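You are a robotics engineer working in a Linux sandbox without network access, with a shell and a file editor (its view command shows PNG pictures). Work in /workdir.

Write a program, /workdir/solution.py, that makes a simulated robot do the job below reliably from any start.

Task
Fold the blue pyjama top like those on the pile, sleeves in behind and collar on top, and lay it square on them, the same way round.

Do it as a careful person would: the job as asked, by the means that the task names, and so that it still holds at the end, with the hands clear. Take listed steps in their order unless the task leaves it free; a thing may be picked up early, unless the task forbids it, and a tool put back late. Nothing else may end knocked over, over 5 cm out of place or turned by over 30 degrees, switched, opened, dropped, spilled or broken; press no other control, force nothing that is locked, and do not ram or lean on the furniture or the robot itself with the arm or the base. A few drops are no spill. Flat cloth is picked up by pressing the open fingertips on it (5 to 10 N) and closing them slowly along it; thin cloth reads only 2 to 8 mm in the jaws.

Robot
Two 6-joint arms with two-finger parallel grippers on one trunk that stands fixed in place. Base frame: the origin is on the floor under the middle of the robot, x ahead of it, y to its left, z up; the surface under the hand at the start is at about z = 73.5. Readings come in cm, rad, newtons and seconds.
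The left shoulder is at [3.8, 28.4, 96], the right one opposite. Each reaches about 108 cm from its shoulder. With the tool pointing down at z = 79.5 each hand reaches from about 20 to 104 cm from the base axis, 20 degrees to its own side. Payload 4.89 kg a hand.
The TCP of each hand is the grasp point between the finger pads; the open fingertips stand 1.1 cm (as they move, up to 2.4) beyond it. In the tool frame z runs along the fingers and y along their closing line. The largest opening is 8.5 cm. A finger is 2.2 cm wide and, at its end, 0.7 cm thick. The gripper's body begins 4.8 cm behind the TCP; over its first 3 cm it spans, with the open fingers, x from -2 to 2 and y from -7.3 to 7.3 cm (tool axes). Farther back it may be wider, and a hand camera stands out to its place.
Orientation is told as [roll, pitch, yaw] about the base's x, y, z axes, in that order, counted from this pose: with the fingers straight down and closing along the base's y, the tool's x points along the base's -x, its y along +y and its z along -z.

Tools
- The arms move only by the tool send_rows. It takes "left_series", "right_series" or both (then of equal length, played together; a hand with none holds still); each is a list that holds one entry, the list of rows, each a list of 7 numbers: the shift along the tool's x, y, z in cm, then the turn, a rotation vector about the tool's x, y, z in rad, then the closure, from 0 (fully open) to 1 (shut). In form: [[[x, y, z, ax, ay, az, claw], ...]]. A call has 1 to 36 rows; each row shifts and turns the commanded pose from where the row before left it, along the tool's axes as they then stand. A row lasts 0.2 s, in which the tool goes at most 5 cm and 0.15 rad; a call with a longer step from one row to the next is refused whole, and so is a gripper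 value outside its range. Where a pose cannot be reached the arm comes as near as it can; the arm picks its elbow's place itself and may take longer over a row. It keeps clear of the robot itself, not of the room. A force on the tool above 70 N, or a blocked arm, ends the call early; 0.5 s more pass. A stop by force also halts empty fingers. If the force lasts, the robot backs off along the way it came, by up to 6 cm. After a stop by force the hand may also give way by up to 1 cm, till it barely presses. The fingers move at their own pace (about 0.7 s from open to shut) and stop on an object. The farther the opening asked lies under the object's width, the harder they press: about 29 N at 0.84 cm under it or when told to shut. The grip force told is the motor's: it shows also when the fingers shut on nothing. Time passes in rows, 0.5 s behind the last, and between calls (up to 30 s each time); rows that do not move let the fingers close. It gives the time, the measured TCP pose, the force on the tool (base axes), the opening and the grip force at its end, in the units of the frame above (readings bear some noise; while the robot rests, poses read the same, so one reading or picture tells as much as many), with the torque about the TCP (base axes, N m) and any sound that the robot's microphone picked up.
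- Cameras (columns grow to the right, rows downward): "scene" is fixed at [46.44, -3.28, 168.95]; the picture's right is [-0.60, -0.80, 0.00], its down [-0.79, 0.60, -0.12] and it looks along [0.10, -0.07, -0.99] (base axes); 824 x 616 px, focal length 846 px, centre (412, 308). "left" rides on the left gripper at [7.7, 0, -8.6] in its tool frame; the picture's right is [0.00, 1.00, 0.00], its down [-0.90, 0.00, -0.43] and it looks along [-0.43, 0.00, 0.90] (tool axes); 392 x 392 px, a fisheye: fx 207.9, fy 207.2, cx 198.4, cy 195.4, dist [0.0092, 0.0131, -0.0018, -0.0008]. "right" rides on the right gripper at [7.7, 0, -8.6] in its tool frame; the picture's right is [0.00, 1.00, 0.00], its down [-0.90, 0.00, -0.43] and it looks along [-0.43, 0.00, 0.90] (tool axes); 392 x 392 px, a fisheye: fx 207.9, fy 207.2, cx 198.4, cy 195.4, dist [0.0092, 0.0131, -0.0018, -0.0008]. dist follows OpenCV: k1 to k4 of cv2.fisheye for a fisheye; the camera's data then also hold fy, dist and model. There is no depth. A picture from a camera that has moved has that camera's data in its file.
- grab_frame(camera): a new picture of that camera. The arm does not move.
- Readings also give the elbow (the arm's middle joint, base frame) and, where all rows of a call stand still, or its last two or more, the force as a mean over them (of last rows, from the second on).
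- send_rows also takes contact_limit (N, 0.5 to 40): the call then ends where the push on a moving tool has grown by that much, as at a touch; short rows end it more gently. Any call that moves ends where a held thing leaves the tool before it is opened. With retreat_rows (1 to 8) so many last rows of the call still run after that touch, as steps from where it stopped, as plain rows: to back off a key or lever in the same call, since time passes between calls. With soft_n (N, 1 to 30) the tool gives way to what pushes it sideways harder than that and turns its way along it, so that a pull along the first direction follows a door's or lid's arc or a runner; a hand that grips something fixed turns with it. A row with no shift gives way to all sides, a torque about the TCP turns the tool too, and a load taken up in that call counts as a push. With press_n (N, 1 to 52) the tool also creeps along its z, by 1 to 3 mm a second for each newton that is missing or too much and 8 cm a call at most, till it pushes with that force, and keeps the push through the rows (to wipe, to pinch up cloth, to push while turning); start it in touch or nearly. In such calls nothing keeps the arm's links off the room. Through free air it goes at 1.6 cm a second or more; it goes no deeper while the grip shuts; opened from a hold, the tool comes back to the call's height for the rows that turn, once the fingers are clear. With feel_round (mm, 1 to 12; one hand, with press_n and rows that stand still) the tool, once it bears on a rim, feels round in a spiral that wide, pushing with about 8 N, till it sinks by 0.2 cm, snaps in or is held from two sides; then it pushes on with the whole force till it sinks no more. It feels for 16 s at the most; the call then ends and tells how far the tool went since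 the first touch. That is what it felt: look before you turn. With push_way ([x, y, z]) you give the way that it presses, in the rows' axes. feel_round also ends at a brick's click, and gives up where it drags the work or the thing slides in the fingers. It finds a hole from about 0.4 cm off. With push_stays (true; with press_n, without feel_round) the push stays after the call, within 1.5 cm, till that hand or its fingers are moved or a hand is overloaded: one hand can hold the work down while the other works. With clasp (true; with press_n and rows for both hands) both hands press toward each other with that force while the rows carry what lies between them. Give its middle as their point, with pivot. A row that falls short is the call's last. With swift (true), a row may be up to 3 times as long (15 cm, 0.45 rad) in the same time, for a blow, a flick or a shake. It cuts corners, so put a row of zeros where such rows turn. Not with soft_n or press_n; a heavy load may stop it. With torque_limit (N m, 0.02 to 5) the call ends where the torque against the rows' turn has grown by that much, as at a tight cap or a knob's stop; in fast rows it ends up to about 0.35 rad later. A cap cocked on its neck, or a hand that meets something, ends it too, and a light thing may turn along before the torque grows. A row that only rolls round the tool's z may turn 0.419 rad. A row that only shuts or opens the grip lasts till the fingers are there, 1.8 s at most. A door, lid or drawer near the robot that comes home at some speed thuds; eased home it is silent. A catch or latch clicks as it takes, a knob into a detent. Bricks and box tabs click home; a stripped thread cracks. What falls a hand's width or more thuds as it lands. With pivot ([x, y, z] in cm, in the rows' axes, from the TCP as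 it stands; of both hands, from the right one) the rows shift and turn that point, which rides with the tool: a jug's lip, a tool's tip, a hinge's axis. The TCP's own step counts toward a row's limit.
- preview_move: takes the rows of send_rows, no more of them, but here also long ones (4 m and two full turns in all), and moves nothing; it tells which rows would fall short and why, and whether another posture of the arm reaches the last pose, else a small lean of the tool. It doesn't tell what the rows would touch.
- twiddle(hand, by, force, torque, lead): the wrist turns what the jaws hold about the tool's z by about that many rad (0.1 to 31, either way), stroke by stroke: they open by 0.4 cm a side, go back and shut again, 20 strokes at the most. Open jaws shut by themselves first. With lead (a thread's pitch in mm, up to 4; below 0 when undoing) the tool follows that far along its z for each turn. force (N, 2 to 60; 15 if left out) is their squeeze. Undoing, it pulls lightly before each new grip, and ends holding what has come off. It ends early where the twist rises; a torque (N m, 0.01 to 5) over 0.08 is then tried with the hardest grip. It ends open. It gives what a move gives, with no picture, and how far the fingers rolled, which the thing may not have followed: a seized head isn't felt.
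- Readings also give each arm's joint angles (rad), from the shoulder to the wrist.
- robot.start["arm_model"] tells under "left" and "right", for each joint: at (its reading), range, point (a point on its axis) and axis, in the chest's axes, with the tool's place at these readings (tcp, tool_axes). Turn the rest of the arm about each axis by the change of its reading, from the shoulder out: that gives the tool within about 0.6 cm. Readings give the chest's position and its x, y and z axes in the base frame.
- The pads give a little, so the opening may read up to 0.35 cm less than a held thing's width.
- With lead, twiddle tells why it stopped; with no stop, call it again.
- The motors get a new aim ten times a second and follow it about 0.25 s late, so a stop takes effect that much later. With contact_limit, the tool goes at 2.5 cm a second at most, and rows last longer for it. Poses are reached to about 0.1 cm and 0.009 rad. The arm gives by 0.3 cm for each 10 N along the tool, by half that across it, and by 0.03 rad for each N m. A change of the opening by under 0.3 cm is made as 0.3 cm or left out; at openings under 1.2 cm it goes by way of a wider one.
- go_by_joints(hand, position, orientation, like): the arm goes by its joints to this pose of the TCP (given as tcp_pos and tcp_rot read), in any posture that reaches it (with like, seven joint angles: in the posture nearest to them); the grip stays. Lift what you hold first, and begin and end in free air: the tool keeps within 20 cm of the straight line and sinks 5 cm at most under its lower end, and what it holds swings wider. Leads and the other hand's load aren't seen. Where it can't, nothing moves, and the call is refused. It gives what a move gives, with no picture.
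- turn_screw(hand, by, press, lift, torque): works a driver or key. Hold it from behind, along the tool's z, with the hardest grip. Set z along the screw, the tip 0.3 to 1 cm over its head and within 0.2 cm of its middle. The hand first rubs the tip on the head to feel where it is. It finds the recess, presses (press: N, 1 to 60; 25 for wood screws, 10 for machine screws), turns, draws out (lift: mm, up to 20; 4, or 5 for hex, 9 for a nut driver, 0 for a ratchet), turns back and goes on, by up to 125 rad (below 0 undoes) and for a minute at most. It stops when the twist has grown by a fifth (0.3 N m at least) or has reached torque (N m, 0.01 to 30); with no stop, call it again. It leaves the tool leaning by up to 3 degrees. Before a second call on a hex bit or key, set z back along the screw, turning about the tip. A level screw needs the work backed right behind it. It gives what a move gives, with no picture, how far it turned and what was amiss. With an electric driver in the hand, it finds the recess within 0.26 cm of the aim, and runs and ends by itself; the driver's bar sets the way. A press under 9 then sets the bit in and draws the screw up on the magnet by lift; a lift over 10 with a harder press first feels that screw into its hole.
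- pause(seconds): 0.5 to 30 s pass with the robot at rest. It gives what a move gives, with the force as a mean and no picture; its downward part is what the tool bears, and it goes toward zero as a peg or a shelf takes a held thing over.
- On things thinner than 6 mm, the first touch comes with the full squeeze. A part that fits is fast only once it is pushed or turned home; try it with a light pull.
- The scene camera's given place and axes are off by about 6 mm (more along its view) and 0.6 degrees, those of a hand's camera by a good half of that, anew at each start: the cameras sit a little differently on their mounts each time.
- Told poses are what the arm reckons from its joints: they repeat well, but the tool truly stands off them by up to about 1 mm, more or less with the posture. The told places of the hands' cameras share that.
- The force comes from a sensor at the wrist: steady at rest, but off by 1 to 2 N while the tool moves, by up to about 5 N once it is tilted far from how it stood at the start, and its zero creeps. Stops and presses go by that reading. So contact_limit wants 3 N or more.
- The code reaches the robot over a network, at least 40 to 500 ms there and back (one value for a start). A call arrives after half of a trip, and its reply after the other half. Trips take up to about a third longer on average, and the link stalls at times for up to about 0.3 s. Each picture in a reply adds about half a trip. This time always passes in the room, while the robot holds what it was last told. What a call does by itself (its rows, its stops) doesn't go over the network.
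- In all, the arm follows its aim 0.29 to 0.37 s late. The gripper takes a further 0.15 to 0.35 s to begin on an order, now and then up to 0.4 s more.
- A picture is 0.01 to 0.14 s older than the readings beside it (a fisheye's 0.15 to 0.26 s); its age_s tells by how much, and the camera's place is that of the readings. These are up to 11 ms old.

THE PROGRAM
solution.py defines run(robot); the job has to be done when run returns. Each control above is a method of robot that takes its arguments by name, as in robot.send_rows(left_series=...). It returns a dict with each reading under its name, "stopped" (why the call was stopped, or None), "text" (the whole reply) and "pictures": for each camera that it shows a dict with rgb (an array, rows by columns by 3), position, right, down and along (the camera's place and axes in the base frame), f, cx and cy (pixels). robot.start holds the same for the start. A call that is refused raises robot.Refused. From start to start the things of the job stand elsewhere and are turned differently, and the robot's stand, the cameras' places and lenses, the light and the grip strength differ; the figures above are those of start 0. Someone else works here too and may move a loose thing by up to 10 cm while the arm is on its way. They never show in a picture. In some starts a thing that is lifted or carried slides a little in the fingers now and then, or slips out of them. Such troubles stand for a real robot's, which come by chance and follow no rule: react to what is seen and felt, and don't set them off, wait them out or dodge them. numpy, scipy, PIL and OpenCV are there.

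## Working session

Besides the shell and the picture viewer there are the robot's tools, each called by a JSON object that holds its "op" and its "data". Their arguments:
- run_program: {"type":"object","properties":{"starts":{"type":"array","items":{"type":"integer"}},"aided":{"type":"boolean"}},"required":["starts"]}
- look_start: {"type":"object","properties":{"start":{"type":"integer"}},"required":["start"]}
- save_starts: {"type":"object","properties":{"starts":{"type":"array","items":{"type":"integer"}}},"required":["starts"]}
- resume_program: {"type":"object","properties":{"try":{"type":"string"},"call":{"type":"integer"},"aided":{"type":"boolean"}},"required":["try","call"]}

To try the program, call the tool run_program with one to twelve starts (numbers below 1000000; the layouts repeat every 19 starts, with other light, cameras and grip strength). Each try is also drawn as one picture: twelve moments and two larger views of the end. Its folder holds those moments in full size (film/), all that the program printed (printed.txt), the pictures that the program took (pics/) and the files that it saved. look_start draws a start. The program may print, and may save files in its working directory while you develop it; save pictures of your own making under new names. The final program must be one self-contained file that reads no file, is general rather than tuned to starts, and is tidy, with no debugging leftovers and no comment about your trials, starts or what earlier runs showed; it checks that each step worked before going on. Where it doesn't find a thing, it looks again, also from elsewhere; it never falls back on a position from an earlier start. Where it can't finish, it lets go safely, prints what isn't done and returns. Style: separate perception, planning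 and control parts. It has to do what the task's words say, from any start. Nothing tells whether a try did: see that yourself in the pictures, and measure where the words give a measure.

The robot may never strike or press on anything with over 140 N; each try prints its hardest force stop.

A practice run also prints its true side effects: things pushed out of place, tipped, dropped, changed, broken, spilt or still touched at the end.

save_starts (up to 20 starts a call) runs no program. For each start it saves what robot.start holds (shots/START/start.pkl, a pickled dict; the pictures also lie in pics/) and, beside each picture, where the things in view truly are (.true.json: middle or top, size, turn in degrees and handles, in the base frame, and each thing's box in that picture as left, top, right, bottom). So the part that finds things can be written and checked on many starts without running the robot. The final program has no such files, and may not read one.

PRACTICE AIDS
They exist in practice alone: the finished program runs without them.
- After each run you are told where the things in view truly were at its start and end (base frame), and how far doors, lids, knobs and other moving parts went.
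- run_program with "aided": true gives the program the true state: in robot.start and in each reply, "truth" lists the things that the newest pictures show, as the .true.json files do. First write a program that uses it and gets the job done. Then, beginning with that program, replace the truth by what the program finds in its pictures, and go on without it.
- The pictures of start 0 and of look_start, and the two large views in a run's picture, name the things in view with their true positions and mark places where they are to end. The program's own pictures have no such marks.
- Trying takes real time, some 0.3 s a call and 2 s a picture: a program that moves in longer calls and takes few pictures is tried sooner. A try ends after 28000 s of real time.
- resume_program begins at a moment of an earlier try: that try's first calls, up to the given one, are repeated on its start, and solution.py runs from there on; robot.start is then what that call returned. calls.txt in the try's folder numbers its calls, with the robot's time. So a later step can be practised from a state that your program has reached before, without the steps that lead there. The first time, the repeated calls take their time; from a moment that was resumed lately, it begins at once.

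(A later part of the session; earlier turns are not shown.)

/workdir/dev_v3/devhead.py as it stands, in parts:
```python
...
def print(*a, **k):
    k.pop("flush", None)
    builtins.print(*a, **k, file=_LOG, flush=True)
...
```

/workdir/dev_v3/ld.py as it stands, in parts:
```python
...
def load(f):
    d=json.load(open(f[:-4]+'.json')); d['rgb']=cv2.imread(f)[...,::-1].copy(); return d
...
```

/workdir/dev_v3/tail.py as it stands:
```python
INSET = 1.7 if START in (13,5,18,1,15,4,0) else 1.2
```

View /workdir/v/a.jpg

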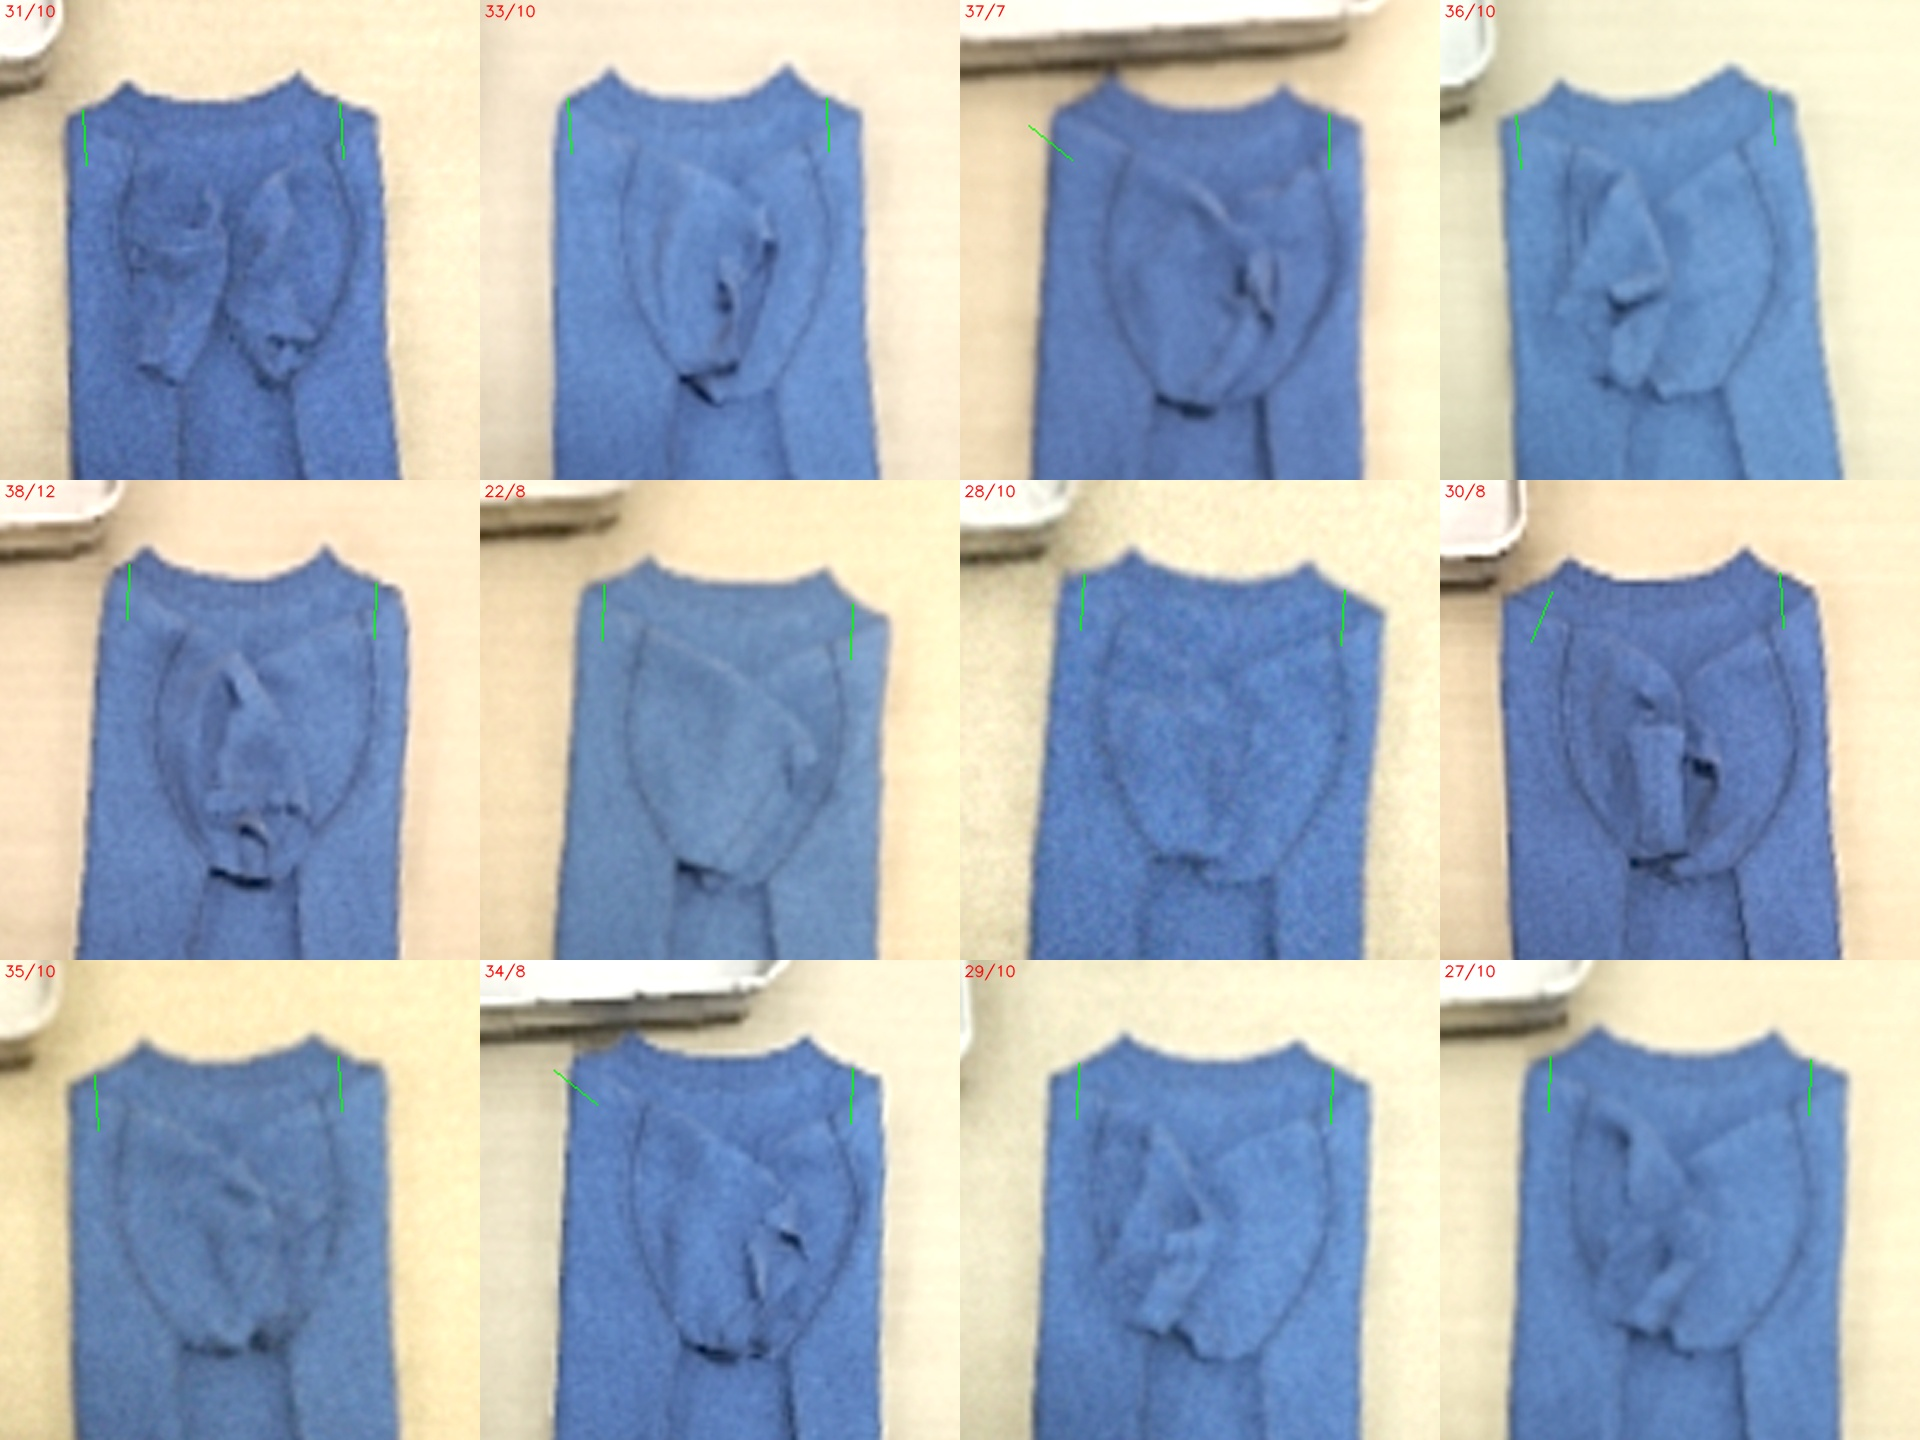

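```bash
cd /workdir/dev; ls /workdir/runs/020_start38/pics | head -40; cat /workdir/runs/020_start38/pics/$(ls /workdir/runs/020_start38/pics | grep json | sed -n 4p) | cut -c1-600; grep SITE /workdir/runs/020_start{38,36,31,37,34,22}/log.txt; python3 - <<'E'
import json
for s in (0,3):
    for t in json.load(open(f'/workdir/shots/{s}/pics/000_scene.true.json'))['things']:
        if 'tub' in t['name']: print(s,t)
E
cat ld.py
```

```text
000_left.json
000_left.png
000_right.json
000_right.png
000_scene.json
000_scene.png
002_left.json
002_left.png
003_right.json
003_right.png
006_right.json
006_right.png
008_right.json
008_right.png
011_right.json
011_right.png
013_right.json
013_right.png
017_right.json
017_right.png
019_right.json
019_right.png
022_right.json
022_right.png
024_right.json
024_right.png
027_right.json
027_right.png
040_right.json
040_right.png
043_right.json
043_right.png
054_right.json
054_right.png
057_right.json
057_right.png
068_right.json
068_right.png
070_right.json
070_right.png
{"position": [42.38, 5.04, 130.16], "right": [0.0005, 1.0, 0.0003], "down": [0.9029, -0.0006, 0.4297], "along": [0.4297, 0.0001, -0.9029], "f": 207.9, "cx": 198.4, "cy": 195.4, "fy": 207.2, "dist": [0.0092, 0.0131, -0.0018, -0.0008], "model": "fisheye", "age_s": 0.236}
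/workdir/runs/020_start38/log.txt:SITE [39.6 -8. ] 0.0 table [ 38.6 108.6  32.6] [(array([80.4, -2.8]), array([106.4,  30.4]))]
/workdir/runs/020_start36/log.txt:SITE [ 41.4 -14. ] 0.09999999999999999 table [ 39.4 108.4  33.2] [(array([80.8, -2.8]), array([106.2,  31. ]))]
/workdir/runs/020_start31/log.txt:SITE [ 40.6 -14. ] 0.09999999999999999 table [ 38.6 108.4  32.6] [(array([80.4, -3.2]), array([106.2,  30.4]))]
/workdir/runs/020_start37/log.txt:SITE [ 37.8 -22. ] 0.0 table [ 38.8 108.2   3. ] [(array([ 80.4, -32.8]), array([106. ,   0.8]))]
/workdir/runs/020_start34/log.txt:SITE [ 38.8 -18. ] 0.0 table [ 38.8 108.2  12.6] [(array([ 80.6, -23.4]), array([106. ,  10.4]))]
/workdir/runs/020_start22/log.txt:SITE [ 28.6 -16. ] 0.0 table [28.6 97.8 22.8] [(array([ 70.4, -13.2]), array([95.6, 20.6]))]
import json,glob,cv2,numpy as np
def load(f):
    d=json.load(open(f[:-4]+'.json')); d['rgb']=cv2.imread(f)[...,::-1].copy(); return d
def survey(s):
    d=glob.glob(f'/workdir/runs/01[23]_start{s}')[0]
    fs=[f for f in sorted(glob.glob(d+'/pics/*.png')) if not f.split('/')[-1].startswith('000')]
    return dict(zip(['L','R','S','H','P0','P1','P2','H2'],map(load,fs)))
```

```bash
cd /workdir/dev; ls -la; wc -l *.py; cat mk.sh; cat a_geom.py devhead.py tail.py
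```

```text
total 264
drwxr-xr-x  3 agent agent  4096 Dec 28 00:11 .
drwxr-xr-x 10 agent agent  4096 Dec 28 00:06 ..
-rw-r--r--  1 agent agent 10775 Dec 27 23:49 a_geom.py
-rw-r--r--  1 agent agent 17558 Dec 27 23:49 b_see.py
-rw-r--r--  1 agent agent 21685 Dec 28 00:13 c_plan.py
-rw-r--r--  1 agent agent  9551 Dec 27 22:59 d_ctl.py
-rw-r--r--  1 agent agent  3122 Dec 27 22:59 devhead.py
-rw-r--r--  1 agent agent 11102 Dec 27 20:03 e8.py
-rw-r--r--  1 agent agent 13838 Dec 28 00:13 e_job.py
-rw-r--r--  1 agent agent   263 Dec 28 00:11 ed.py
-rw-r--r--  1 agent agent  1192 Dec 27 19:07 fake.py
-rw-r--r--  1 agent agent   373 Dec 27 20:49 ld.py
-rwxr-xr-x  1 agent agent   119 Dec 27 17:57 mk.sh
drwxr-xr-x  4 agent agent  4096 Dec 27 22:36 old
-rw-r--r--  1 agent agent  1080 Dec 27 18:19 ortho.py
-rw-r--r--  1 agent agent   823 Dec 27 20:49 p1.py
-rw-r--r--  1 agent agent  1988 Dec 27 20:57 p2.py
-rw-r--r--  1 agent agent  1861 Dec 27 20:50 p3.py
-rw-r--r--  1 agent agent   496 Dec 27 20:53 p4.py
-rw-r--r--  1 agent agent  1495 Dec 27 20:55 p5.py
-rw-r--r--  1 agent agent   789 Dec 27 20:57 p6.py
-rw-r--r--  1 agent agent  1237 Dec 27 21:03 p7.py
-rw-r--r--  1 agent agent   599 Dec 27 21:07 p8.py
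-rw-r--r--  1 agent agent   486 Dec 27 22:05 pk.py
-rw-r--r--  1 agent agent   774 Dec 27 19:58 rows.py
-rw-r--r--  1 agent agent  1192 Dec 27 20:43 s1.py
-rw-r--r--  1 agent agent  1062 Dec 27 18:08 sheet.py
-rw-r--r--  1 agent agent   717 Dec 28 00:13 smoke.py
-rw-r--r--  1 agent agent   851 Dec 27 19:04 t2.py
-rw-r--r--  1 agent agent  1225 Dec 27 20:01 t3.py
-rw-r--r--  1 agent agent   375 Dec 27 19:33 t4.py
-rw-r--r--  1 agent agent  3975 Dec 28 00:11 t5.py
-rw-r--r--  1 agent agent   704 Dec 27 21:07 t6.py
-rw-r--r--  1 agent agent  1042 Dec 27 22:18 t7.py
-rw-r--r--  1 agent agent  2129 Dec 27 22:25 t8.py
-rw-r--r--  1 agent agent  1241 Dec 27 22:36 t9.py
-rw-r--r--  1 agent agent    45 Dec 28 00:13 tail.py
-rw-r--r--  1 agent agent   712 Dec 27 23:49 u1.py
-rw-r--r--  1 agent agent  1378 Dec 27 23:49 u2.py
-rw-r--r--  1 agent agent   888 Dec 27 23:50 u3.py
-rw-r--r--  1 agent agent  2006 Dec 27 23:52 u4.py
-rw-r--r--  1 agent agent   811 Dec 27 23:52 u5.py
-rw-r--r--  1 agent agent   621 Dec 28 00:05 u6.py
-rw-r--r--  1 agent agent  1531 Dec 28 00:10 u7.py
-rw-r--r--  1 agent agent  1025 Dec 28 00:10 u8.py
-rw-r--r--  1 agent agent  2500 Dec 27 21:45 x_5.py
-rw-r--r--  1 agent agent  1057 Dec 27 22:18 x_prev.py
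-rw-r--r--  1 agent agent  2006 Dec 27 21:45 x_tow.py
   257 a_geom.py
   358 b_see.py
   371 c_plan.py
   177 d_ctl.py
    47 devhead.py
   204 e8.py
   266 e_job.py
     4 ed.py
    19 fake.py
     7 ld.py
    20 ortho.py
    21 p1.py
    32 p2.py
    29 p3.py
    10 p4.py
    20 p5.py
    13 p6.py
    20 p7.py
    11 p8.py
     7 pk.py
    16 rows.py
    20 s1.py
    16 sheet.py
    13 smoke.py
    16 t2.py
    18 t3.py
     7 t4.py
    54 t5.py
    13 t6.py
    17 t7.py
    32 t8.py
    20 t9.py
     2 tail.py
    10 u1.py
    16 u2.py
    16 u3.py
    24 u4.py
    17 u5.py
     8 u6.py
    22 u7.py
    19 u8.py
     6 x_5.py
    17 x_prev.py
    39 x_tow.py
  2331 total
#!/bin/bash
cd /workdir/dev; cat "$@" > /workdir/solution.py; python3 -m py_compile /workdir/solution.py && echo built
"""Folds a pyjama top like those on its pile and lays it on them.

Lengths are in cm and angles in rad, in the robot's base frame.
"""
import itertools

import cv2
import numpy as np
from scipy import ndimage, optimize
from scipy.spatial import ConvexHull
from scipy.spatial.transform import Rotation

HANDS = ("left", "right")
TABLE_Z = 73.5
TIP = 2.4                   # how far the shut fingertips stand beyond the TCP
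JAW = 8.5                   # largest opening
TOUCH_Z = TABLE_Z + TIP     # height of the TCP with the shut fingertips on the table
UPRIGHT = np.zeros(2)       # no lean of the wrist

# Half the outline of the top as it lies flat: (from the hem toward the collar, from the middle line).
PATTERN = np.array([(0, 15.3), (25, 15.8), (25, 19.8), (32.3, 23.6), (37.5, 15.8), (41, 7), (42.7, 5.2), (41.9, 0)])
PATTERN = np.vstack([PATTERN, PATTERN[-2::-1] * [1, -1]])
TOP_LENGTH, BODY_WIDTH = PATTERN[:, 0].max(), 2 * PATTERN[0, 1]


class Trouble(Exception):
    """A step did not work out."""


class Missed(Trouble):
    """The cloth was not taken up, so the step can be tried again."""


class Spoilt(Trouble):
    """The cloth slipped or came to lie badly, so it has to be spread anew."""


class OutOfReach(Spoilt):
    """The cloth lies where the arms cannot do the next step."""


# --------------------------------------------------------------------------- geometry

def unit(v):
    return np.asarray(v, float) / max(np.linalg.norm(v), 1e-9)


def perp(v):
    return np.array([-v[1], v[0]])


def heading(v):
    return float(np.arctan2(v[1], v[0]))


def direction(angle):
    return np.array([np.cos(angle), np.sin(angle)])


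def wrap(angle):
    return (angle + np.pi) % (2 * np.pi) - np.pi


def distance(a, b):
    return float(np.linalg.norm(np.asarray(a, float) - b))


def excess(value):
    return np.maximum(value, 0.0)


def rim(polygon, pieces=6):
    """Points along the sides of a polygon."""
    share = np.arange(pieces)[:, None, None] / pieces
    return (polygon * (1 - share) + np.roll(polygon, 1, axis=0) * share).reshape(-1, 2)


def pose(xy, z, yaw=0.0, lean=UPRIGHT, gap=0.0):
    """A hand's pose: place, yaw, the way and angle that its wrist leans, and its opening."""
    return np.array([xy[0], xy[1], z, yaw, lean[0], lean[1], gap], float)


PARKED = {"left": pose((38.0, 40.0), TABLE_Z + 40, gap=JAW), "right": pose((38.0, -40.0), TABLE_Z + 40, gap=JAW)}


def changed(p, xy=None, z=None, yaw=None, lean=None, gap=None):
    q = np.array(p, float)
    for where, value in ((slice(0, 2), xy), (2, z), (3, yaw), (slice(4, 6), lean), (6, gap)):
        if value is not None:
            q[where] = value
    return q


def tool_axes(poses):
    """The tool's axes as matrix columns, for one pose or for rows of poses."""
    p = np.asarray(poses, float)
    zero = np.zeros_like(p[..., 0])
    lean = Rotation.from_rotvec(np.stack([-p[..., 5], p[..., 4], zero], -1))
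    spin = Rotation.from_rotvec(np.stack([zero, zero, p[..., 3]], -1))
    return (lean * spin).as_matrix() * [-1.0, 1.0, -1.0]


def densify(paths, step=4.8, turn=0.14):
    """Cuts the hands' equally long lists of poses into short steps, without the first poses."""
    rows = {hand: [] for hand in paths}
    for i in range(1, len(next(iter(paths.values())))):
        count = 1
        for path in paths.values():
            d = path[i] - path[i - 1]
            swing = np.hypot(d[3], np.hypot(d[4], d[5])) * 1.04
            count = max(count, int(np.ceil(np.linalg.norm(d[:3]) / step)), int(np.ceil(swing / turn)))
        for hand, path in paths.items():
            rows[hand] += [path[i - 1] + (path[i] - path[i - 1]) * (k + 1) / count for k in range(count)]
    return {hand: np.array(r) for hand, r in rows.items()}


def hull(points):
    return points[ConvexHull(points).vertices]


class Frame:
    """Axes on the table: `up` runs from a garment's hem to its collar, `across` to the left of that."""

    def __init__(self, origin, up):
        self.origin, self.up = np.array(origin[:2], float), unit(up)
        self.across = perp(self.up)

    def at(self, along, across=0.0):
        return self.origin + np.multiply.outer(along, self.up) + np.multiply.outer(across, self.across)

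    def of(self, xy):
        return (np.asarray(xy)[..., :2] - self.origin) @ np.array([self.up, self.across]).T

    def rectangle(self, length, width):
        return self.at(np.array([0, 0, length, length]), np.array([-1, 1, 1, -1]) * width / 2)

    def turned(self, angle, about):
        """The frame turned about the point that lies `about` cm up from its origin."""
        up = direction(heading(self.up) + angle)
        return Frame(self.at(about) - about * up, up)


class Block:
    """An upright obstacle on a convex ground plan."""

    def __init__(self, polygon, top):
        self.sides, self.top = ConvexHull(polygon).equations, top

    def beside(self, xy):
        return (xy @ self.sides[:, :2].T + self.sides[:, 2]).max(-1)

    def gap(self, points):
        out, over = self.beside(points[..., :2]), points[..., 2] - self.top
        return np.hypot(excess(out), excess(over)) - excess(-np.maximum(out, over))


class Camera:
    """One picture with its pinhole or fisheye model; `mount` corrects its place, its aim and its focal length."""

    def __init__(self, data, mount=None):
        self.data = data
        self.rgb = np.asarray(data["rgb"])
        self.pos = np.array(data["position"], float)
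        self.axes = np.array([data["right"], data["down"], data["along"]], float).T
        self.focal = np.array([data["f"], data.get("fy", data["f"])], float)
        if mount is not None:
            self.pos = self.pos + self.axes @ mount[:3]
            self.axes = self.axes @ Rotation.from_rotvec(mount[3:6]).as_matrix()
            self.focal *= 1 + mount[6]
        self.centre = np.array([data["cx"], data["cy"]], float) - 0.5
        self.dist = np.array(data["dist"], float) if data.get("model") == "fisheye" else None

    def _bend(self, angle):
        a2, k = np.minimum(angle, 1.5) ** 2, self.dist
        return 1 + a2 * (k[0] + a2 * (k[1] + a2 * (k[2] + a2 * k[3])))

    def project(self, points):
        q = (np.asarray(points, float) - self.pos) @ self.axes
        if self.dist is None:
            return q[..., :2] / np.maximum(q[..., 2:], 1e-3) * self.focal + self.centre
        radius = np.maximum(np.hypot(q[..., 0], q[..., 1]), 1e-9)
        angle = np.arctan2(radius, q[..., 2])
        return q[..., :2] * (angle * self._bend(angle) / radius)[..., None] * self.focal + self.centre

    def on_plane(self, pixels, z):
        m = (np.asarray(pixels, float) - self.centre) / self.focal
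        if self.dist is None:
            ray = np.concatenate([m, np.ones_like(m[..., :1])], -1)
        else:
            bent = angle = np.maximum(np.linalg.norm(m, axis=-1), 1e-9)
            for _ in range(8):
                angle = bent / self._bend(angle)
            ray = np.concatenate([m * (np.sin(angle) / bent)[..., None], np.cos(angle)[..., None]], -1)
        ray = ray @ self.axes.T
        return self.pos + ray * ((z - self.pos[2]) / ray[..., 2])[..., None]


class ArmModel:
    """Where an arm's links lie for given poses of its hand, with the elbow up."""

    RADII = np.array([6.5, 7.5, 4.8, 4.3, 4.3, 4.3, 2.4, 1.4, 2.6])
    FINGERS = 7

    def __init__(self, start, hand):
        model = start["arm_model"][hand]
        origin = np.array(start["chest position"], float)
        joints, axes = np.array(model["point"], float) + origin, np.array(model["axis"], float)
        side = axes[1]
        self.base = joints[0]
        self.upper, self.fore = (np.linalg.norm(v - (v @ side) * side)
                                 for v in (joints[3] - joints[0], joints[4] - joints[3]))
        self.offsets = [(joints[i] - joints[0]) @ side for i in (1, 3, 5)]
        self.link = abs((joints[6] - joints[5]) @ axes[5])
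        self.tool = abs((np.array(model["tcp"]) + origin - joints[5]) @ axes[6])

    def links(self, poses):
        """Returns the room left in the joints (cm, below 0 if none) and both ends of each link."""
        poses = np.atleast_2d(poses)
        tcp, axes = poses[:, :3], tool_axes(poses)
        x, y, z = axes[..., 0], axes[..., 1], axes[..., 2]
        wrist = tcp - self.tool * z
        v = wrist - self.base
        azimuth = np.arctan2(v[:, 1], v[:, 0]) - np.arcsin(np.clip(self.offsets[2] / np.hypot(v[:, 0], v[:, 1]), -1, 1))
        out = np.stack([np.cos(azimuth), np.sin(azimuth), 0 * azimuth], -1)
        side = np.stack([-out[:, 1], out[:, 0], out[:, 2]], -1)
        fifth = np.cross(z, side)
        fifth /= np.linalg.norm(fifth, axis=1, keepdims=True)
        knuckle = wrist - self.link * fifth
        ahead, above = ((knuckle - self.base) * out).sum(1), knuckle[:, 2] - self.base[2]
        span = np.hypot(ahead, above)
        rise = np.arctan2(above, ahead) + np.arccos(
            np.clip((span ** 2 + self.upper ** 2 - self.fore ** 2) / (2 * span * self.upper), -1, 1))
        elbow = self.base + self.upper * (np.cos(rise)[:, None] * out + np.sin(rise)[:, None] * [0, 0, 1.0])
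        spin = np.arctan2((np.cross(x, fifth) * -z).sum(1), -(x * fifth).sum(1))
        spin = poses[:, 3] - azimuth + wrap(spin - poses[:, 3] + azimuth)
        room = np.min([self.upper + self.fore - 1.2 - span, ahead - 14, np.hypot(v[:, 0], v[:, 1]) - 28.5,
                       25 * (2.85 - np.abs(spin)), 30 * (0.9 - np.abs((z * side).sum(1)))], axis=0)
        inward = side * np.sign(self.offsets[2])
        fore_end = knuckle + side * (self.offsets[1] - self.offsets[2])
        inner, outer = elbow + side * self.offsets[0], elbow + side * self.offsets[1]
        body, tips = (2.3 + poses[:, 6:] / 4) * y, excess(poses[:, 6:] / 2 - 0.3) * y
        ends = [(self.base + side * self.offsets[0], inner), (inner + 2 * inward, outer), (outer, fore_end),
                (fore_end - 2 * inward, knuckle), (knuckle - 2.5 * fifth, wrist), (wrist - 2.5 * z, tcp - 9 * z),
                (tcp - 6 * z - body, tcp - 6 * z + body), (tcp + z - tips - 0.01 * x, tcp + z + tips),
                (tcp - 10 * z, tcp - 8.8 * z + 8 * x)]
        return room, np.stack([e[0] for e in ends], 1), np.stack([e[1] for e in ends], 1)


def link_gap(one, two):
    """The least distance between two arms' links, for each pair of poses."""
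    points = one[1][:, :, None] + (one[2] - one[1])[:, :, None] * np.linspace(0, 1, 9)[:, None]
    along = (two[2] - two[1])[:, None, None]
    v = points[:, :, :, None] - two[1][:, None, None]
    share = np.clip((v * along).sum(-1) / (along * along).sum(-1), 0, 1)
    gaps = np.linalg.norm(v - share[..., None] * along, axis=-1).min(2)
    return (gaps - ArmModel.RADII[:, None] - ArmModel.RADII).min((1, 2))


import os, builtins, time, pickle
_LOG = open("log.txt", "a")
_T0 = time.time()
def print(*a, **k):
    k.pop("flush", None)
    builtins.print(*a, **k, file=_LOG, flush=True)
START = int(os.getcwd().split("start")[-1].split("_")[0]) if "start" in os.getcwd() else -1
np.set_printoptions(precision=2, suppress=True, linewidth=200)
def LOG(arms, rows, arrived, options):
    L = arms.reading
    print("  mv t=%.1f w=%.0f n=%d" % (L["time"], time.time() - _T0, len(next(iter(rows.values())))), options or "",
          *[f"| {h[0]} {arms.measured(h)[:6]} g{L[h+'_finger_gap']} F{L[h+'_force']}" for h in rows],
          "" if arrived or options else "SHORT " + str([l for l in L["text"].split("\n") if "short" in l or "stopped" in l]))
def SAVE(tag, view, centre, marks=(), half=32):
    c = np.round(to_cells(centre)).astype(int); n = int(half / CELL)
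    im = np.pad(view.image, ((n, n), (n, n), (0, 0)))[c[0]:c[0] + 2 * n, c[1]:c[1] + 2 * n]
    im = np.clip(cv2.resize(np.ascontiguousarray(im[::-1, ::-1, ::-1]), None, fx=2, fy=2, interpolation=cv2.INTER_CUBIC), 0, 255).astype(np.uint8)
    for m in marks:
        m = np.atleast_2d(m)
        q = np.round((2 * n - 1 - (to_cells(m) - c + n))[:, ::-1] * 2).astype(np.int32)
        if len(q) == 1: cv2.circle(im, tuple(map(int, q[0])), 4, (0, 0, 255), 1)
        else: cv2.polylines(im, [q], len(q) > 2, (0, 255, 0), 1)
    cv2.imwrite(f"o_{tag}.png", im)
    pickle.dump(view.camera.data, open(f"cam_{tag}.pkl", "wb"))
def truth(r, name="blue pyjama top"):
    return [x for x in (r.get("truth") or []) if x["name"] == name]
_N = [0]
def TRUE(frame):
    return [(x["own_corners"], x["neck"], x["top_z"]) for x in truth(frame)]
def SEEN(eyes, view, shape):
    _N[0] += 1; eyes.dev = (str(_N[0]), view, shape.centre)
    print("VIEW", _N[0], "area %.0f" % shape.area, shape.centre, TRUE(eyes.arms.last_frame))
    SAVE(*eyes.dev)
def MARK(eyes, plan):
    SAVE(*eyes.dev, [g.spot + np.outer([-0.5, 0.5], g.closing) * g.opening for g, _ in plan.values()] + [p[-1][:2] for _, p in plan.values()])
def STACKED(job, packet, frame, goal, shape):
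    P = job.room.pile; loc = P.frame.of(shape.points)
    SAVE(*job.eyes.dev, [P.plan] + ([frame.rectangle(packet.length, packet.width)] if frame else []))
    import shutil; shutil.copy("o_%s.png" % job.eyes.dev[0], "o_end.png")
    print("STACK union", loc.min(0), loc.max(0), frame and ("miss %.1f" % packet.miss(frame, goal), goal.of(frame.at(packet.length / 2)) - (packet.length / 2, 0), "turn %.1f" % np.degrees(wrap(heading(frame.up) - heading(goal.up)))))
    items = truth(job.arms.last_frame, "folded pyjama top"); me = truth(job.arms.last_frame)
    if items and me:
        it = max(items, key=lambda x: x["centre"][2]); F = Frame(it["centre"], direction(np.radians(it["yaw"] + 90)))
        if F.up @ P.frame.up < 0: F = Frame(F.origin, -F.up)
        me = me[0]
        print("TRUE pile", [(P.frame.of(np.array(x["centre"])), x["yaw"]) for x in items], "corners", *F.of(np.array(me["corners"])), "neck", F.of(np.array(me["neck"])), me["neck"][2], "own", *F.of(np.array(me["own_corners"])), "top", me["top_z"])

ALWAYS_BACK = START in (22, 30, 33, 36, 38)
```

```bash
cd /workdir/dev; cat b_see.py
```

```text
# --------------------------------------------------------------------------- perception

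CELL = 0.2
GRID_ORIGIN = np.array([6.0, -124.0])
GRID_SHAPE = (570, 880)
GRID = np.moveaxis(np.indices(GRID_SHAPE), 0, -1) * CELL + GRID_ORIGIN


def to_cells(xy):
    return (np.asarray(xy, float)[..., :2] - GRID_ORIGIN) / CELL


def to_xy(cells):
    return np.asarray(cells, float) * CELL + GRID_ORIGIN


def area(mask):
    return float(mask.sum()) * CELL ** 2


def grown(mask, by):
    size = 2 * int(round(abs(by) / CELL)) + 1
    operation = cv2.dilate if by > 0 else cv2.erode
    return operation(mask.astype(np.uint8), cv2.getStructuringElement(cv2.MORPH_ELLIPSE, (size, size))) > 0


def opened(mask, radius):
    return grown(grown(mask, -radius), radius)


def filled(polygon):
    mask = np.zeros(GRID_SHAPE, np.uint8)
    cv2.fillPoly(mask, [np.round(to_cells(polygon)[:, ::-1] * 16).astype(np.int32)], 1, shift=4)
    return mask > 0


def blobs(mask, least):
    """The connected parts of at least `least` square cm, the largest first."""
    count, labels, stats, _ = cv2.connectedComponentsWithStats(mask.astype(np.uint8))
    order = 1 + np.argsort(-stats[1:count, cv2.CC_STAT_AREA])
    return [labels == i for i in order if stats[i, cv2.CC_STAT_AREA] * CELL ** 2 >= least]


def bounding_box(points):
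    return cv2.boxPoints(cv2.minAreaRect(points.astype(np.float32))).astype(float)


def extents(points, stations, axis):
    """How far the points reach on the other axis, at each station along this one."""
    slices = [points[np.abs(points[:, axis] - station) < 0.3, 1 - axis] for station in stations]
    return np.array([(s.min(), s.max()) if len(s) else (0.0, 0.0) for s in slices])


class TopView:
    """A picture redrawn as seen from straight above, true to scale at the height z."""

    def __init__(self, camera, z, jaws_open=True):
        self.camera, self.z = camera, z
        uv = camera.project(np.dstack([GRID, np.full(GRID_SHAPE, z)])).astype(np.float32)
        u, v = uv[..., 0], uv[..., 1]
        height, width = camera.rgb.shape[:2]
        off_u, off_v = np.moveaxis((uv - camera.centre) / camera.focal, -1, 0)
        clear_of_fingers = (off_v < 0.13) | (jaws_open & (np.abs(off_u) < 0.28) & (off_v < 0.55))
        self.seen = (u > 1) & (v > 1) & (u < width - 2) & (v < height - 2)
        self.seen &= (np.hypot(off_u, off_v) < 1.03) & clear_of_fingers
        self.image = cv2.remap(camera.rgb, u, v, cv2.INTER_CUBIC).astype(np.float32)
        r, g, b = np.moveaxis(cv2.GaussianBlur(self.image, (0, 0), 0.8), -1, 0)
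        self.light = (r + g + b) / 3
        self.blue = self.seen & (b - r > 0.15 * (b + r) + 4) & (b - g > 0.08 * (b + g))
        self.cloth = ndimage.binary_fill_holes(opened(self.blue, 0.2))

    def shapes(self, within=True):
        return [Shape(mask, self) for mask in blobs(self.cloth & within, 90)]

    def surface(self):
        """The bare table round the cloth in view, and whatever is paler than that."""
        logs = np.log(cv2.GaussianBlur(self.image, (0, 0), 2.5) + 4)
        tint = logs - logs.mean(-1, keepdims=True)
        around = grown(self.cloth, 9) & ~grown(self.cloth, 3) & self.seen
        if not around.any():
            return around, around
        tint -= np.median(tint[around], axis=0)
        slope = np.sqrt(sum((d ** 2).sum(-1) for d in np.gradient(logs, CELL, axis=(0, 1))))
        even = opened(self.seen & (slope < 0.07) & (np.linalg.norm(tint, axis=-1) < 0.11), 1.0)
        bare = max(blobs(even, 100) or [even], key=lambda part: (part & around).sum())
        bright = self.light > 0.6 * np.median(self.light[around])
        return bare, opened(self.seen & bright & (tint[..., 2] - tint[..., 0] > 0.1) & ~grown(self.cloth, 2), 0.6)


class Shape:
    """The outline of a piece of cloth, and the print that shows on it."""

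    def __init__(self, mask, view):
        self.mask, self.area, self.z = mask, area(mask), view.z
        self.points = GRID[mask]
        self.centre = self.points.mean(0)
        contours = cv2.findContours(mask.astype(np.uint8), cv2.RETR_EXTERNAL, cv2.CHAIN_APPROX_NONE)[0]
        self.outline = to_xy(max(contours, key=len)[:, 0, ::-1])
        self.whole = not (grown(mask, 0.6) & ~view.seen).any()
        printed = grown(mask, -0.6) & ~view.blue & (view.light > 1.15 * np.median(view.light[mask]))
        self.marks = [GRID[part] for part in blobs(printed, 0.6)]

    def mark_places(self):
        return np.array([mark.mean(0) for mark in self.marks])

    def print_area(self):
        return sum(len(mark) for mark in self.marks) * CELL ** 2

    def covers(self, xy):
        cells = np.moveaxis(to_cells(xy), -1, 0)
        return ndimage.map_coordinates(self.mask.astype(np.uint8), cells, order=0) > 0

    def farthest(self, way):
        return self.outline[np.argmax(self.outline @ way)]

    def edge(self, start, way):
        """The last point of the cloth on the line from `start` along `way`."""
        line = start + np.arange(0, 45, CELL / 2)[:, None] * way
        inside = np.flatnonzero(self.covers(line))
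        if not len(inside):
            raise Spoilt("the cloth does not lie where its edge should be")
        return line[inside[-1]]

    def sleeve_tip(self, frame, side):
        """The outermost point on that side of the upper half, in the frame's own measures."""
        local = frame.of(self.outline)
        upper = local[local[:, 0] > 0.55 * local[:, 0].max()]
        return upper[np.argmax(upper @ [0.3, side])]

    def corners(self):
        """The outward corners, each with the ways along its two sides."""
        line = ndimage.gaussian_filter1d(self.outline, 1.5, axis=0, mode="wrap")
        if cv2.contourArea(line.astype(np.float32), True) < 0:
            line = line[::-1]
        back, on = line - np.roll(line, 9, axis=0), np.roll(line, -9, axis=0) - line
        turn = wrap(np.arctan2(on[:, 1], on[:, 0]) - np.arctan2(back[:, 1], back[:, 0]))
        peaks = np.flatnonzero((turn > 0.6) & (turn == ndimage.maximum_filter1d(turn, 13, mode="wrap")))
        return [(line[i], unit(line[(i + 22) % len(line)] - line[i]), unit(line[i - 22] - line[i])) for i in peaks]


class Garment:
    """A top's axes and measures, flat or folded. The origin is the middle of its lower edge."""

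    def __init__(self, shape, up, straight):
        """`straight` tells how far up from the lower edge its two sides run parallel."""
        self.shape, self.frame = shape, Frame(shape.centre, up)
        stations = np.arange(2.5, straight, 1.0)
        for _ in range(3):
            self.frame = Frame(self.frame.at(np.percentile(self.frame.of(shape.points)[:, 0], 1.0)), self.frame.up)
            slope, offset = np.polyfit(stations, self.sides(stations).mean(1), 1)
            self.frame = Frame(self.frame.at(0.0, offset), self.frame.up + slope * self.frame.across)
        self.width = float(np.median(np.ptp(self.sides(stations), axis=1)))
        columns = extents(self.frame.of(shape.points), np.linspace(-0.33, 0.33, 9) * self.width, 1)
        self.frame = Frame(self.frame.at(np.median(columns[:, 0])), self.frame.up)
        self.length = float(self.frame.of(shape.points)[:, 0].max())

    def sides(self, stations):
        """Where its right and its left edge lie at each station."""
        return extents(self.frame.of(self.shape.points), stations, 0)

    def flatness(self):
        """How much of the flat pattern it shares, from 0 to 1."""
        pattern = filled(self.frame.at(PATTERN[:, 0] + self.length - TOP_LENGTH, PATTERN[:, 1]))
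        return area(pattern & self.shape.mask) / area(pattern | self.shape.mask)

    def face_up(self):
        return len(self.shape.marks) >= (4 if self.length > 0.85 * TOP_LENGTH else 6)

    def sleeves_out(self):
        return all(side * self.shape.sleeve_tip(self.frame, side)[1] > PATTERN[:, 1].max() - 2.0 for side in (1, -1))


class Table:
    """The edges of the table and the ground plans of the things on it."""

    def __init__(self, cameras):
        bare = np.any([TopView(camera, TABLE_Z).surface()[0] for camera in cameras], axis=0)
        if area(bare) < 2500:
            raise Missed("the table was not found")
        self.near, self.far = self._limits(bare, 0, 90)
        self.right, self.left = self._limits(bare, 1, 65)
        views = [view for view in (TopView(camera, TABLE_Z + 2.5) for camera in cameras) if view.cloth.any()]
        remoteness = [np.where(view.seen, np.linalg.norm(GRID - view.camera.pos[:2], axis=-1), 1e3) for view in views]
        pale = np.choose(np.argmin(remoteness, axis=0), [view.surface()[1] for view in views])
        self.things = [hull(GRID[part]) for part in blobs(pale & self.top(-2.0) & ~bare, 60)]

    @staticmethod
    def _limits(bare, axis, percent):
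        lines = [np.flatnonzero(line) for line in (bare.T if axis == 0 else bare)]
        ends = np.array([(line[0], line[-1]) for line in lines if len(line) > 100]) * CELL + GRID_ORIGIN[axis]
        return float(np.percentile(ends[:, 0], 35)) - 1.0, float(np.percentile(ends[:, 1], percent)) + 1.0

    def top(self, margin):
        low, high = np.array([self.near, self.right]) - margin, np.array([self.far, self.left]) + margin
        return ((GRID > low) & (GRID < high)).all(-1)


class Pile:
    """The pile of folded tops: its size, and its axes with the origin in the middle and `up` toward the collars."""

    ROUNDING = 0.75     # the rounded, shaded rim that does not show from above

    def __init__(self, shape, top):
        self.top, self.shape = top, shape
        outline = Garment(shape, collar_way(shape), 16.0)
        self.length, self.width = outline.length + 2 * self.ROUNDING, outline.width + 2 * self.ROUNDING
        self.centre = outline.frame.at(outline.length / 2 + 0.3)
        self.frame = Frame(self.centre, outline.frame.up)
        self.plan = Frame(self.frame.at(-self.length / 2), self.frame.up).rectangle(self.length, self.width)
        self.block = Block(self.plan, top - 1.5)

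    def hidden(self, view):
        """The part of a top view that the pile takes up."""
        top = view.camera.on_plane(view.camera.project(np.column_stack([self.plan, np.full(4, self.top)])), view.z)
        return grown(filled(hull(np.vstack([self.plan, top[:, :2]]))), 1.2)


class Packet(Garment):
    """The folded top, with the places of its print by which it can be found again on the pile."""

    def __init__(self, shape, up):
        super().__init__(shape, up, 16.0)
        self.marks = self.frame.of(shape.mark_places()) if shape.marks else np.zeros((0, 2))

    def faults(self, pile):
        """What keeps it from being a neat match of those on the pile."""
        if len(self.marks) < 5 or self.shape.print_area() < 0.8 * pile.shape.print_area():
            return ["its front is not all on top"]
        along, across = self.frame.of(self.shape.outline).T
        checks = {"it is not as long as the others": abs(self.length - pile.length - 0.3) > 2.0,
                  "it is not as wide as the others": abs(self.width - pile.width) > 2.1,
                  "something sticks out": max(np.abs(across).max() - self.width / 2, -along.min()) > 1.5,
                  "its collar is not in the middle": abs(self.marks[1:, 1].mean()) > 2.0}
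        return [fault for fault, found in checks.items() if found]

    def found_in(self, shape, near):
        """Its frame now, from the whole print in that shape whose moon lies nearest to `near`, or None."""
        places = shape.mark_places()
        moons = [place for place, mark in zip(places, shape.marks) if len(mark) > 0.6 * len(self.shape.marks[0])]
        stars = self.marks[1:] - self.marks[0]
        for moon in sorted(moons, key=lambda place: distance(place, near)):
            gaps = [np.linalg.norm(Frame(moon, direction(angle)).at(*stars.T)[:, None] - places, axis=-1)
                    for angle in np.arange(72) * np.pi / 36]
            best = min(gaps, key=lambda gap: np.minimum(gap.min(1), 2.5).sum())
            matched = best.min(1) < 1.8
            if matched.sum() >= 4:
                own = np.vstack([self.marks[0], self.marks[1:][matched]])
                seen = np.vstack([moon, places[best.argmin(1)][matched]])
                turn = np.angle(np.vdot((own - own.mean(0)) @ (1, 1j), (seen - seen.mean(0)) @ (1, 1j)))
                return Frame(Frame(seen.mean(0), direction(turn)).at(*-own.mean(0)), direction(turn))
        return None

    def miss(self, frame, goal):
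        """How far its farthest corner lies from where it should."""
        return float(np.linalg.norm(frame.rectangle(self.length, self.width)
                                    - goal.rectangle(self.length, self.width), axis=1).max())


def collar_way(shape):
    """The side of a folded top on which the stars leave the moon open."""
    moon = np.array(cv2.minEnclosingCircle(shape.marks[0].astype(np.float32))[0])
    box = bounding_box(shape.outline)
    sides = [unit(side) for side in box - np.roll(box, 1, axis=0)]
    return max(sides, key=lambda side: side @ (moon - shape.mark_places()[1:].mean(0)))


def squareness(shape):
    return shape.area / cv2.contourArea(bounding_box(shape.outline).astype(np.float32))


def looks_folded(shape):
    return shape.whole and len(shape.marks) >= 4 and squareness(shape) > 0.8 and 250 < shape.area < 650


def triangulate(cameras, shapes, z):
    """From views of one print out of several sides and heights: the camera's errors and the print's height."""
    first = shapes[0].mark_places()
    pixels = []
    for camera, shape in zip(cameras, shapes):
        places = shape.mark_places()
        places = places[np.linalg.norm(first[:, None] - places, axis=-1).argmin(1)]
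        pixels.append(camera.project(np.column_stack([places, np.full(len(places), z)])))
    likely = np.array([0.25, 0.25, 0.25, 0.006, 0.006, 0.006, 0.02])

    def misfit(guess):
        places = np.array([Camera(c.data, guess[:7] * likely).on_plane(p, guess[7])[:, :2] for c, p in zip(cameras, pixels)])
        return np.r_[(places - np.median(places, axis=0)).ravel() / 0.05, guess[:7]]

    best = optimize.least_squares(misfit, np.r_[np.zeros(7), z], loss="soft_l1").x
    return best[:7] * likely, float(best[7])


def loose_corners(shape):
    """Places beside the corners of crumpled cloth where both fingertips bear on it.

    Each is given as (corner, spot, closing way, worth). Cuffs and hem corners lie far out and carry no print.
    """
    bulk = opened(shape.mask, 4.5)
    out = ndimage.distance_transform_edt(~bulk) * CELL if bulk.any() else np.full(GRID_SHAPE, 5.0)
    found = []
    for corner, on, back in shape.corners():
        options = []
        for way, inward in ((on, perp(on)), (back, -perp(back))):
            spot = corner + 3.1 * way + 1.3 * inward
            fingers = spot + np.outer([-1.6, 1.6], way)
            free = np.minimum(out[tuple(np.round(to_cells(fingers)).astype(int).T)], 5.0)
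            printed = any(np.linalg.norm(mark - spot, axis=1).min() < 4.0 for mark in shape.marks)
            options.append((corner, spot, way, float(np.where(shape.covers(fingers), free, -3.0).mean()) - 8.0 * printed))
        found.append(max(options, key=lambda option: option[3]))
    return found


def outermost_pairs(shape, last_held):
    """Pairs of loose corners, those that lie far apart and far out first, but not the pair last held."""
    def worth(pair):
        again = all(any(distance(corner[0], place) < 8.0 for corner in pair) for place in last_held)
        return distance(pair[0][0], pair[1][0]) + pair[0][3] + pair[1][3] - 40.0 * (again and len(last_held) == 2)

    pairs = itertools.combinations(loose_corners(shape), 2)
    return sorted((pair for pair in pairs if distance(pair[0][1], pair[1][1]) > 12.0), key=worth, reverse=True)


def find_hem(shape, expected=None):
    """The frame at the straight, square end of the body and its two corners (left first), or None."""
    best, found = 0.86, None
    for angle in np.arange(36) * np.pi / 18:
        up = direction(angle)
        left, right = (shape.farthest(side * perp(up) - up) for side in (1, -1))
        width = distance(left, right)
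        if not BODY_WIDTH - 5 < width < BODY_WIDTH + 3:
            continue
        frame = Frame((left + right) / 2, -perp(left - right))
        along, across = frame.of(shape.points).T
        inside = ((along > 0) & (along < 12) & (np.abs(across) < width / 2)).sum() * CELL ** 2
        outside = (along < 12).sum() * CELL ** 2 - inside
        score = inside / (12 * width + outside)
        if expected is not None and frame.up @ expected > 0.85:
            score += 0.08
        if score > best:
            best, found = score, (frame, left, right)
    return found


def followed(frame, before, now, side):
    """The frame, moved as the top's edge on that side has moved from one outline to the next."""
    stations, (old, new) = np.arange(6.0, 22.0), (frame.of(shape.points) for shape in (before, now))
    shifts = (extents(new, stations, 0) - extents(old, stations, 0))[:, (side + 1) // 2]
    slope, offset = np.polyfit(stations, shifts, 1)
    return Frame(frame.at(new[:, 0].max() - old[:, 0].max(), offset), frame.up + slope * frame.across)


def has_moved(shape, view, spot):
    """Whether a fresh view shows other cloth round `spot` than the shape had there."""
    ring = spot + 4.5 * np.array([direction(a) for a in np.arange(12) * np.pi / 6])
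    window = filled(ring) & view.seen
    return area(window & opened(view.cloth ^ shape.mask, 0.6)) > 0.3 * area(window)
```

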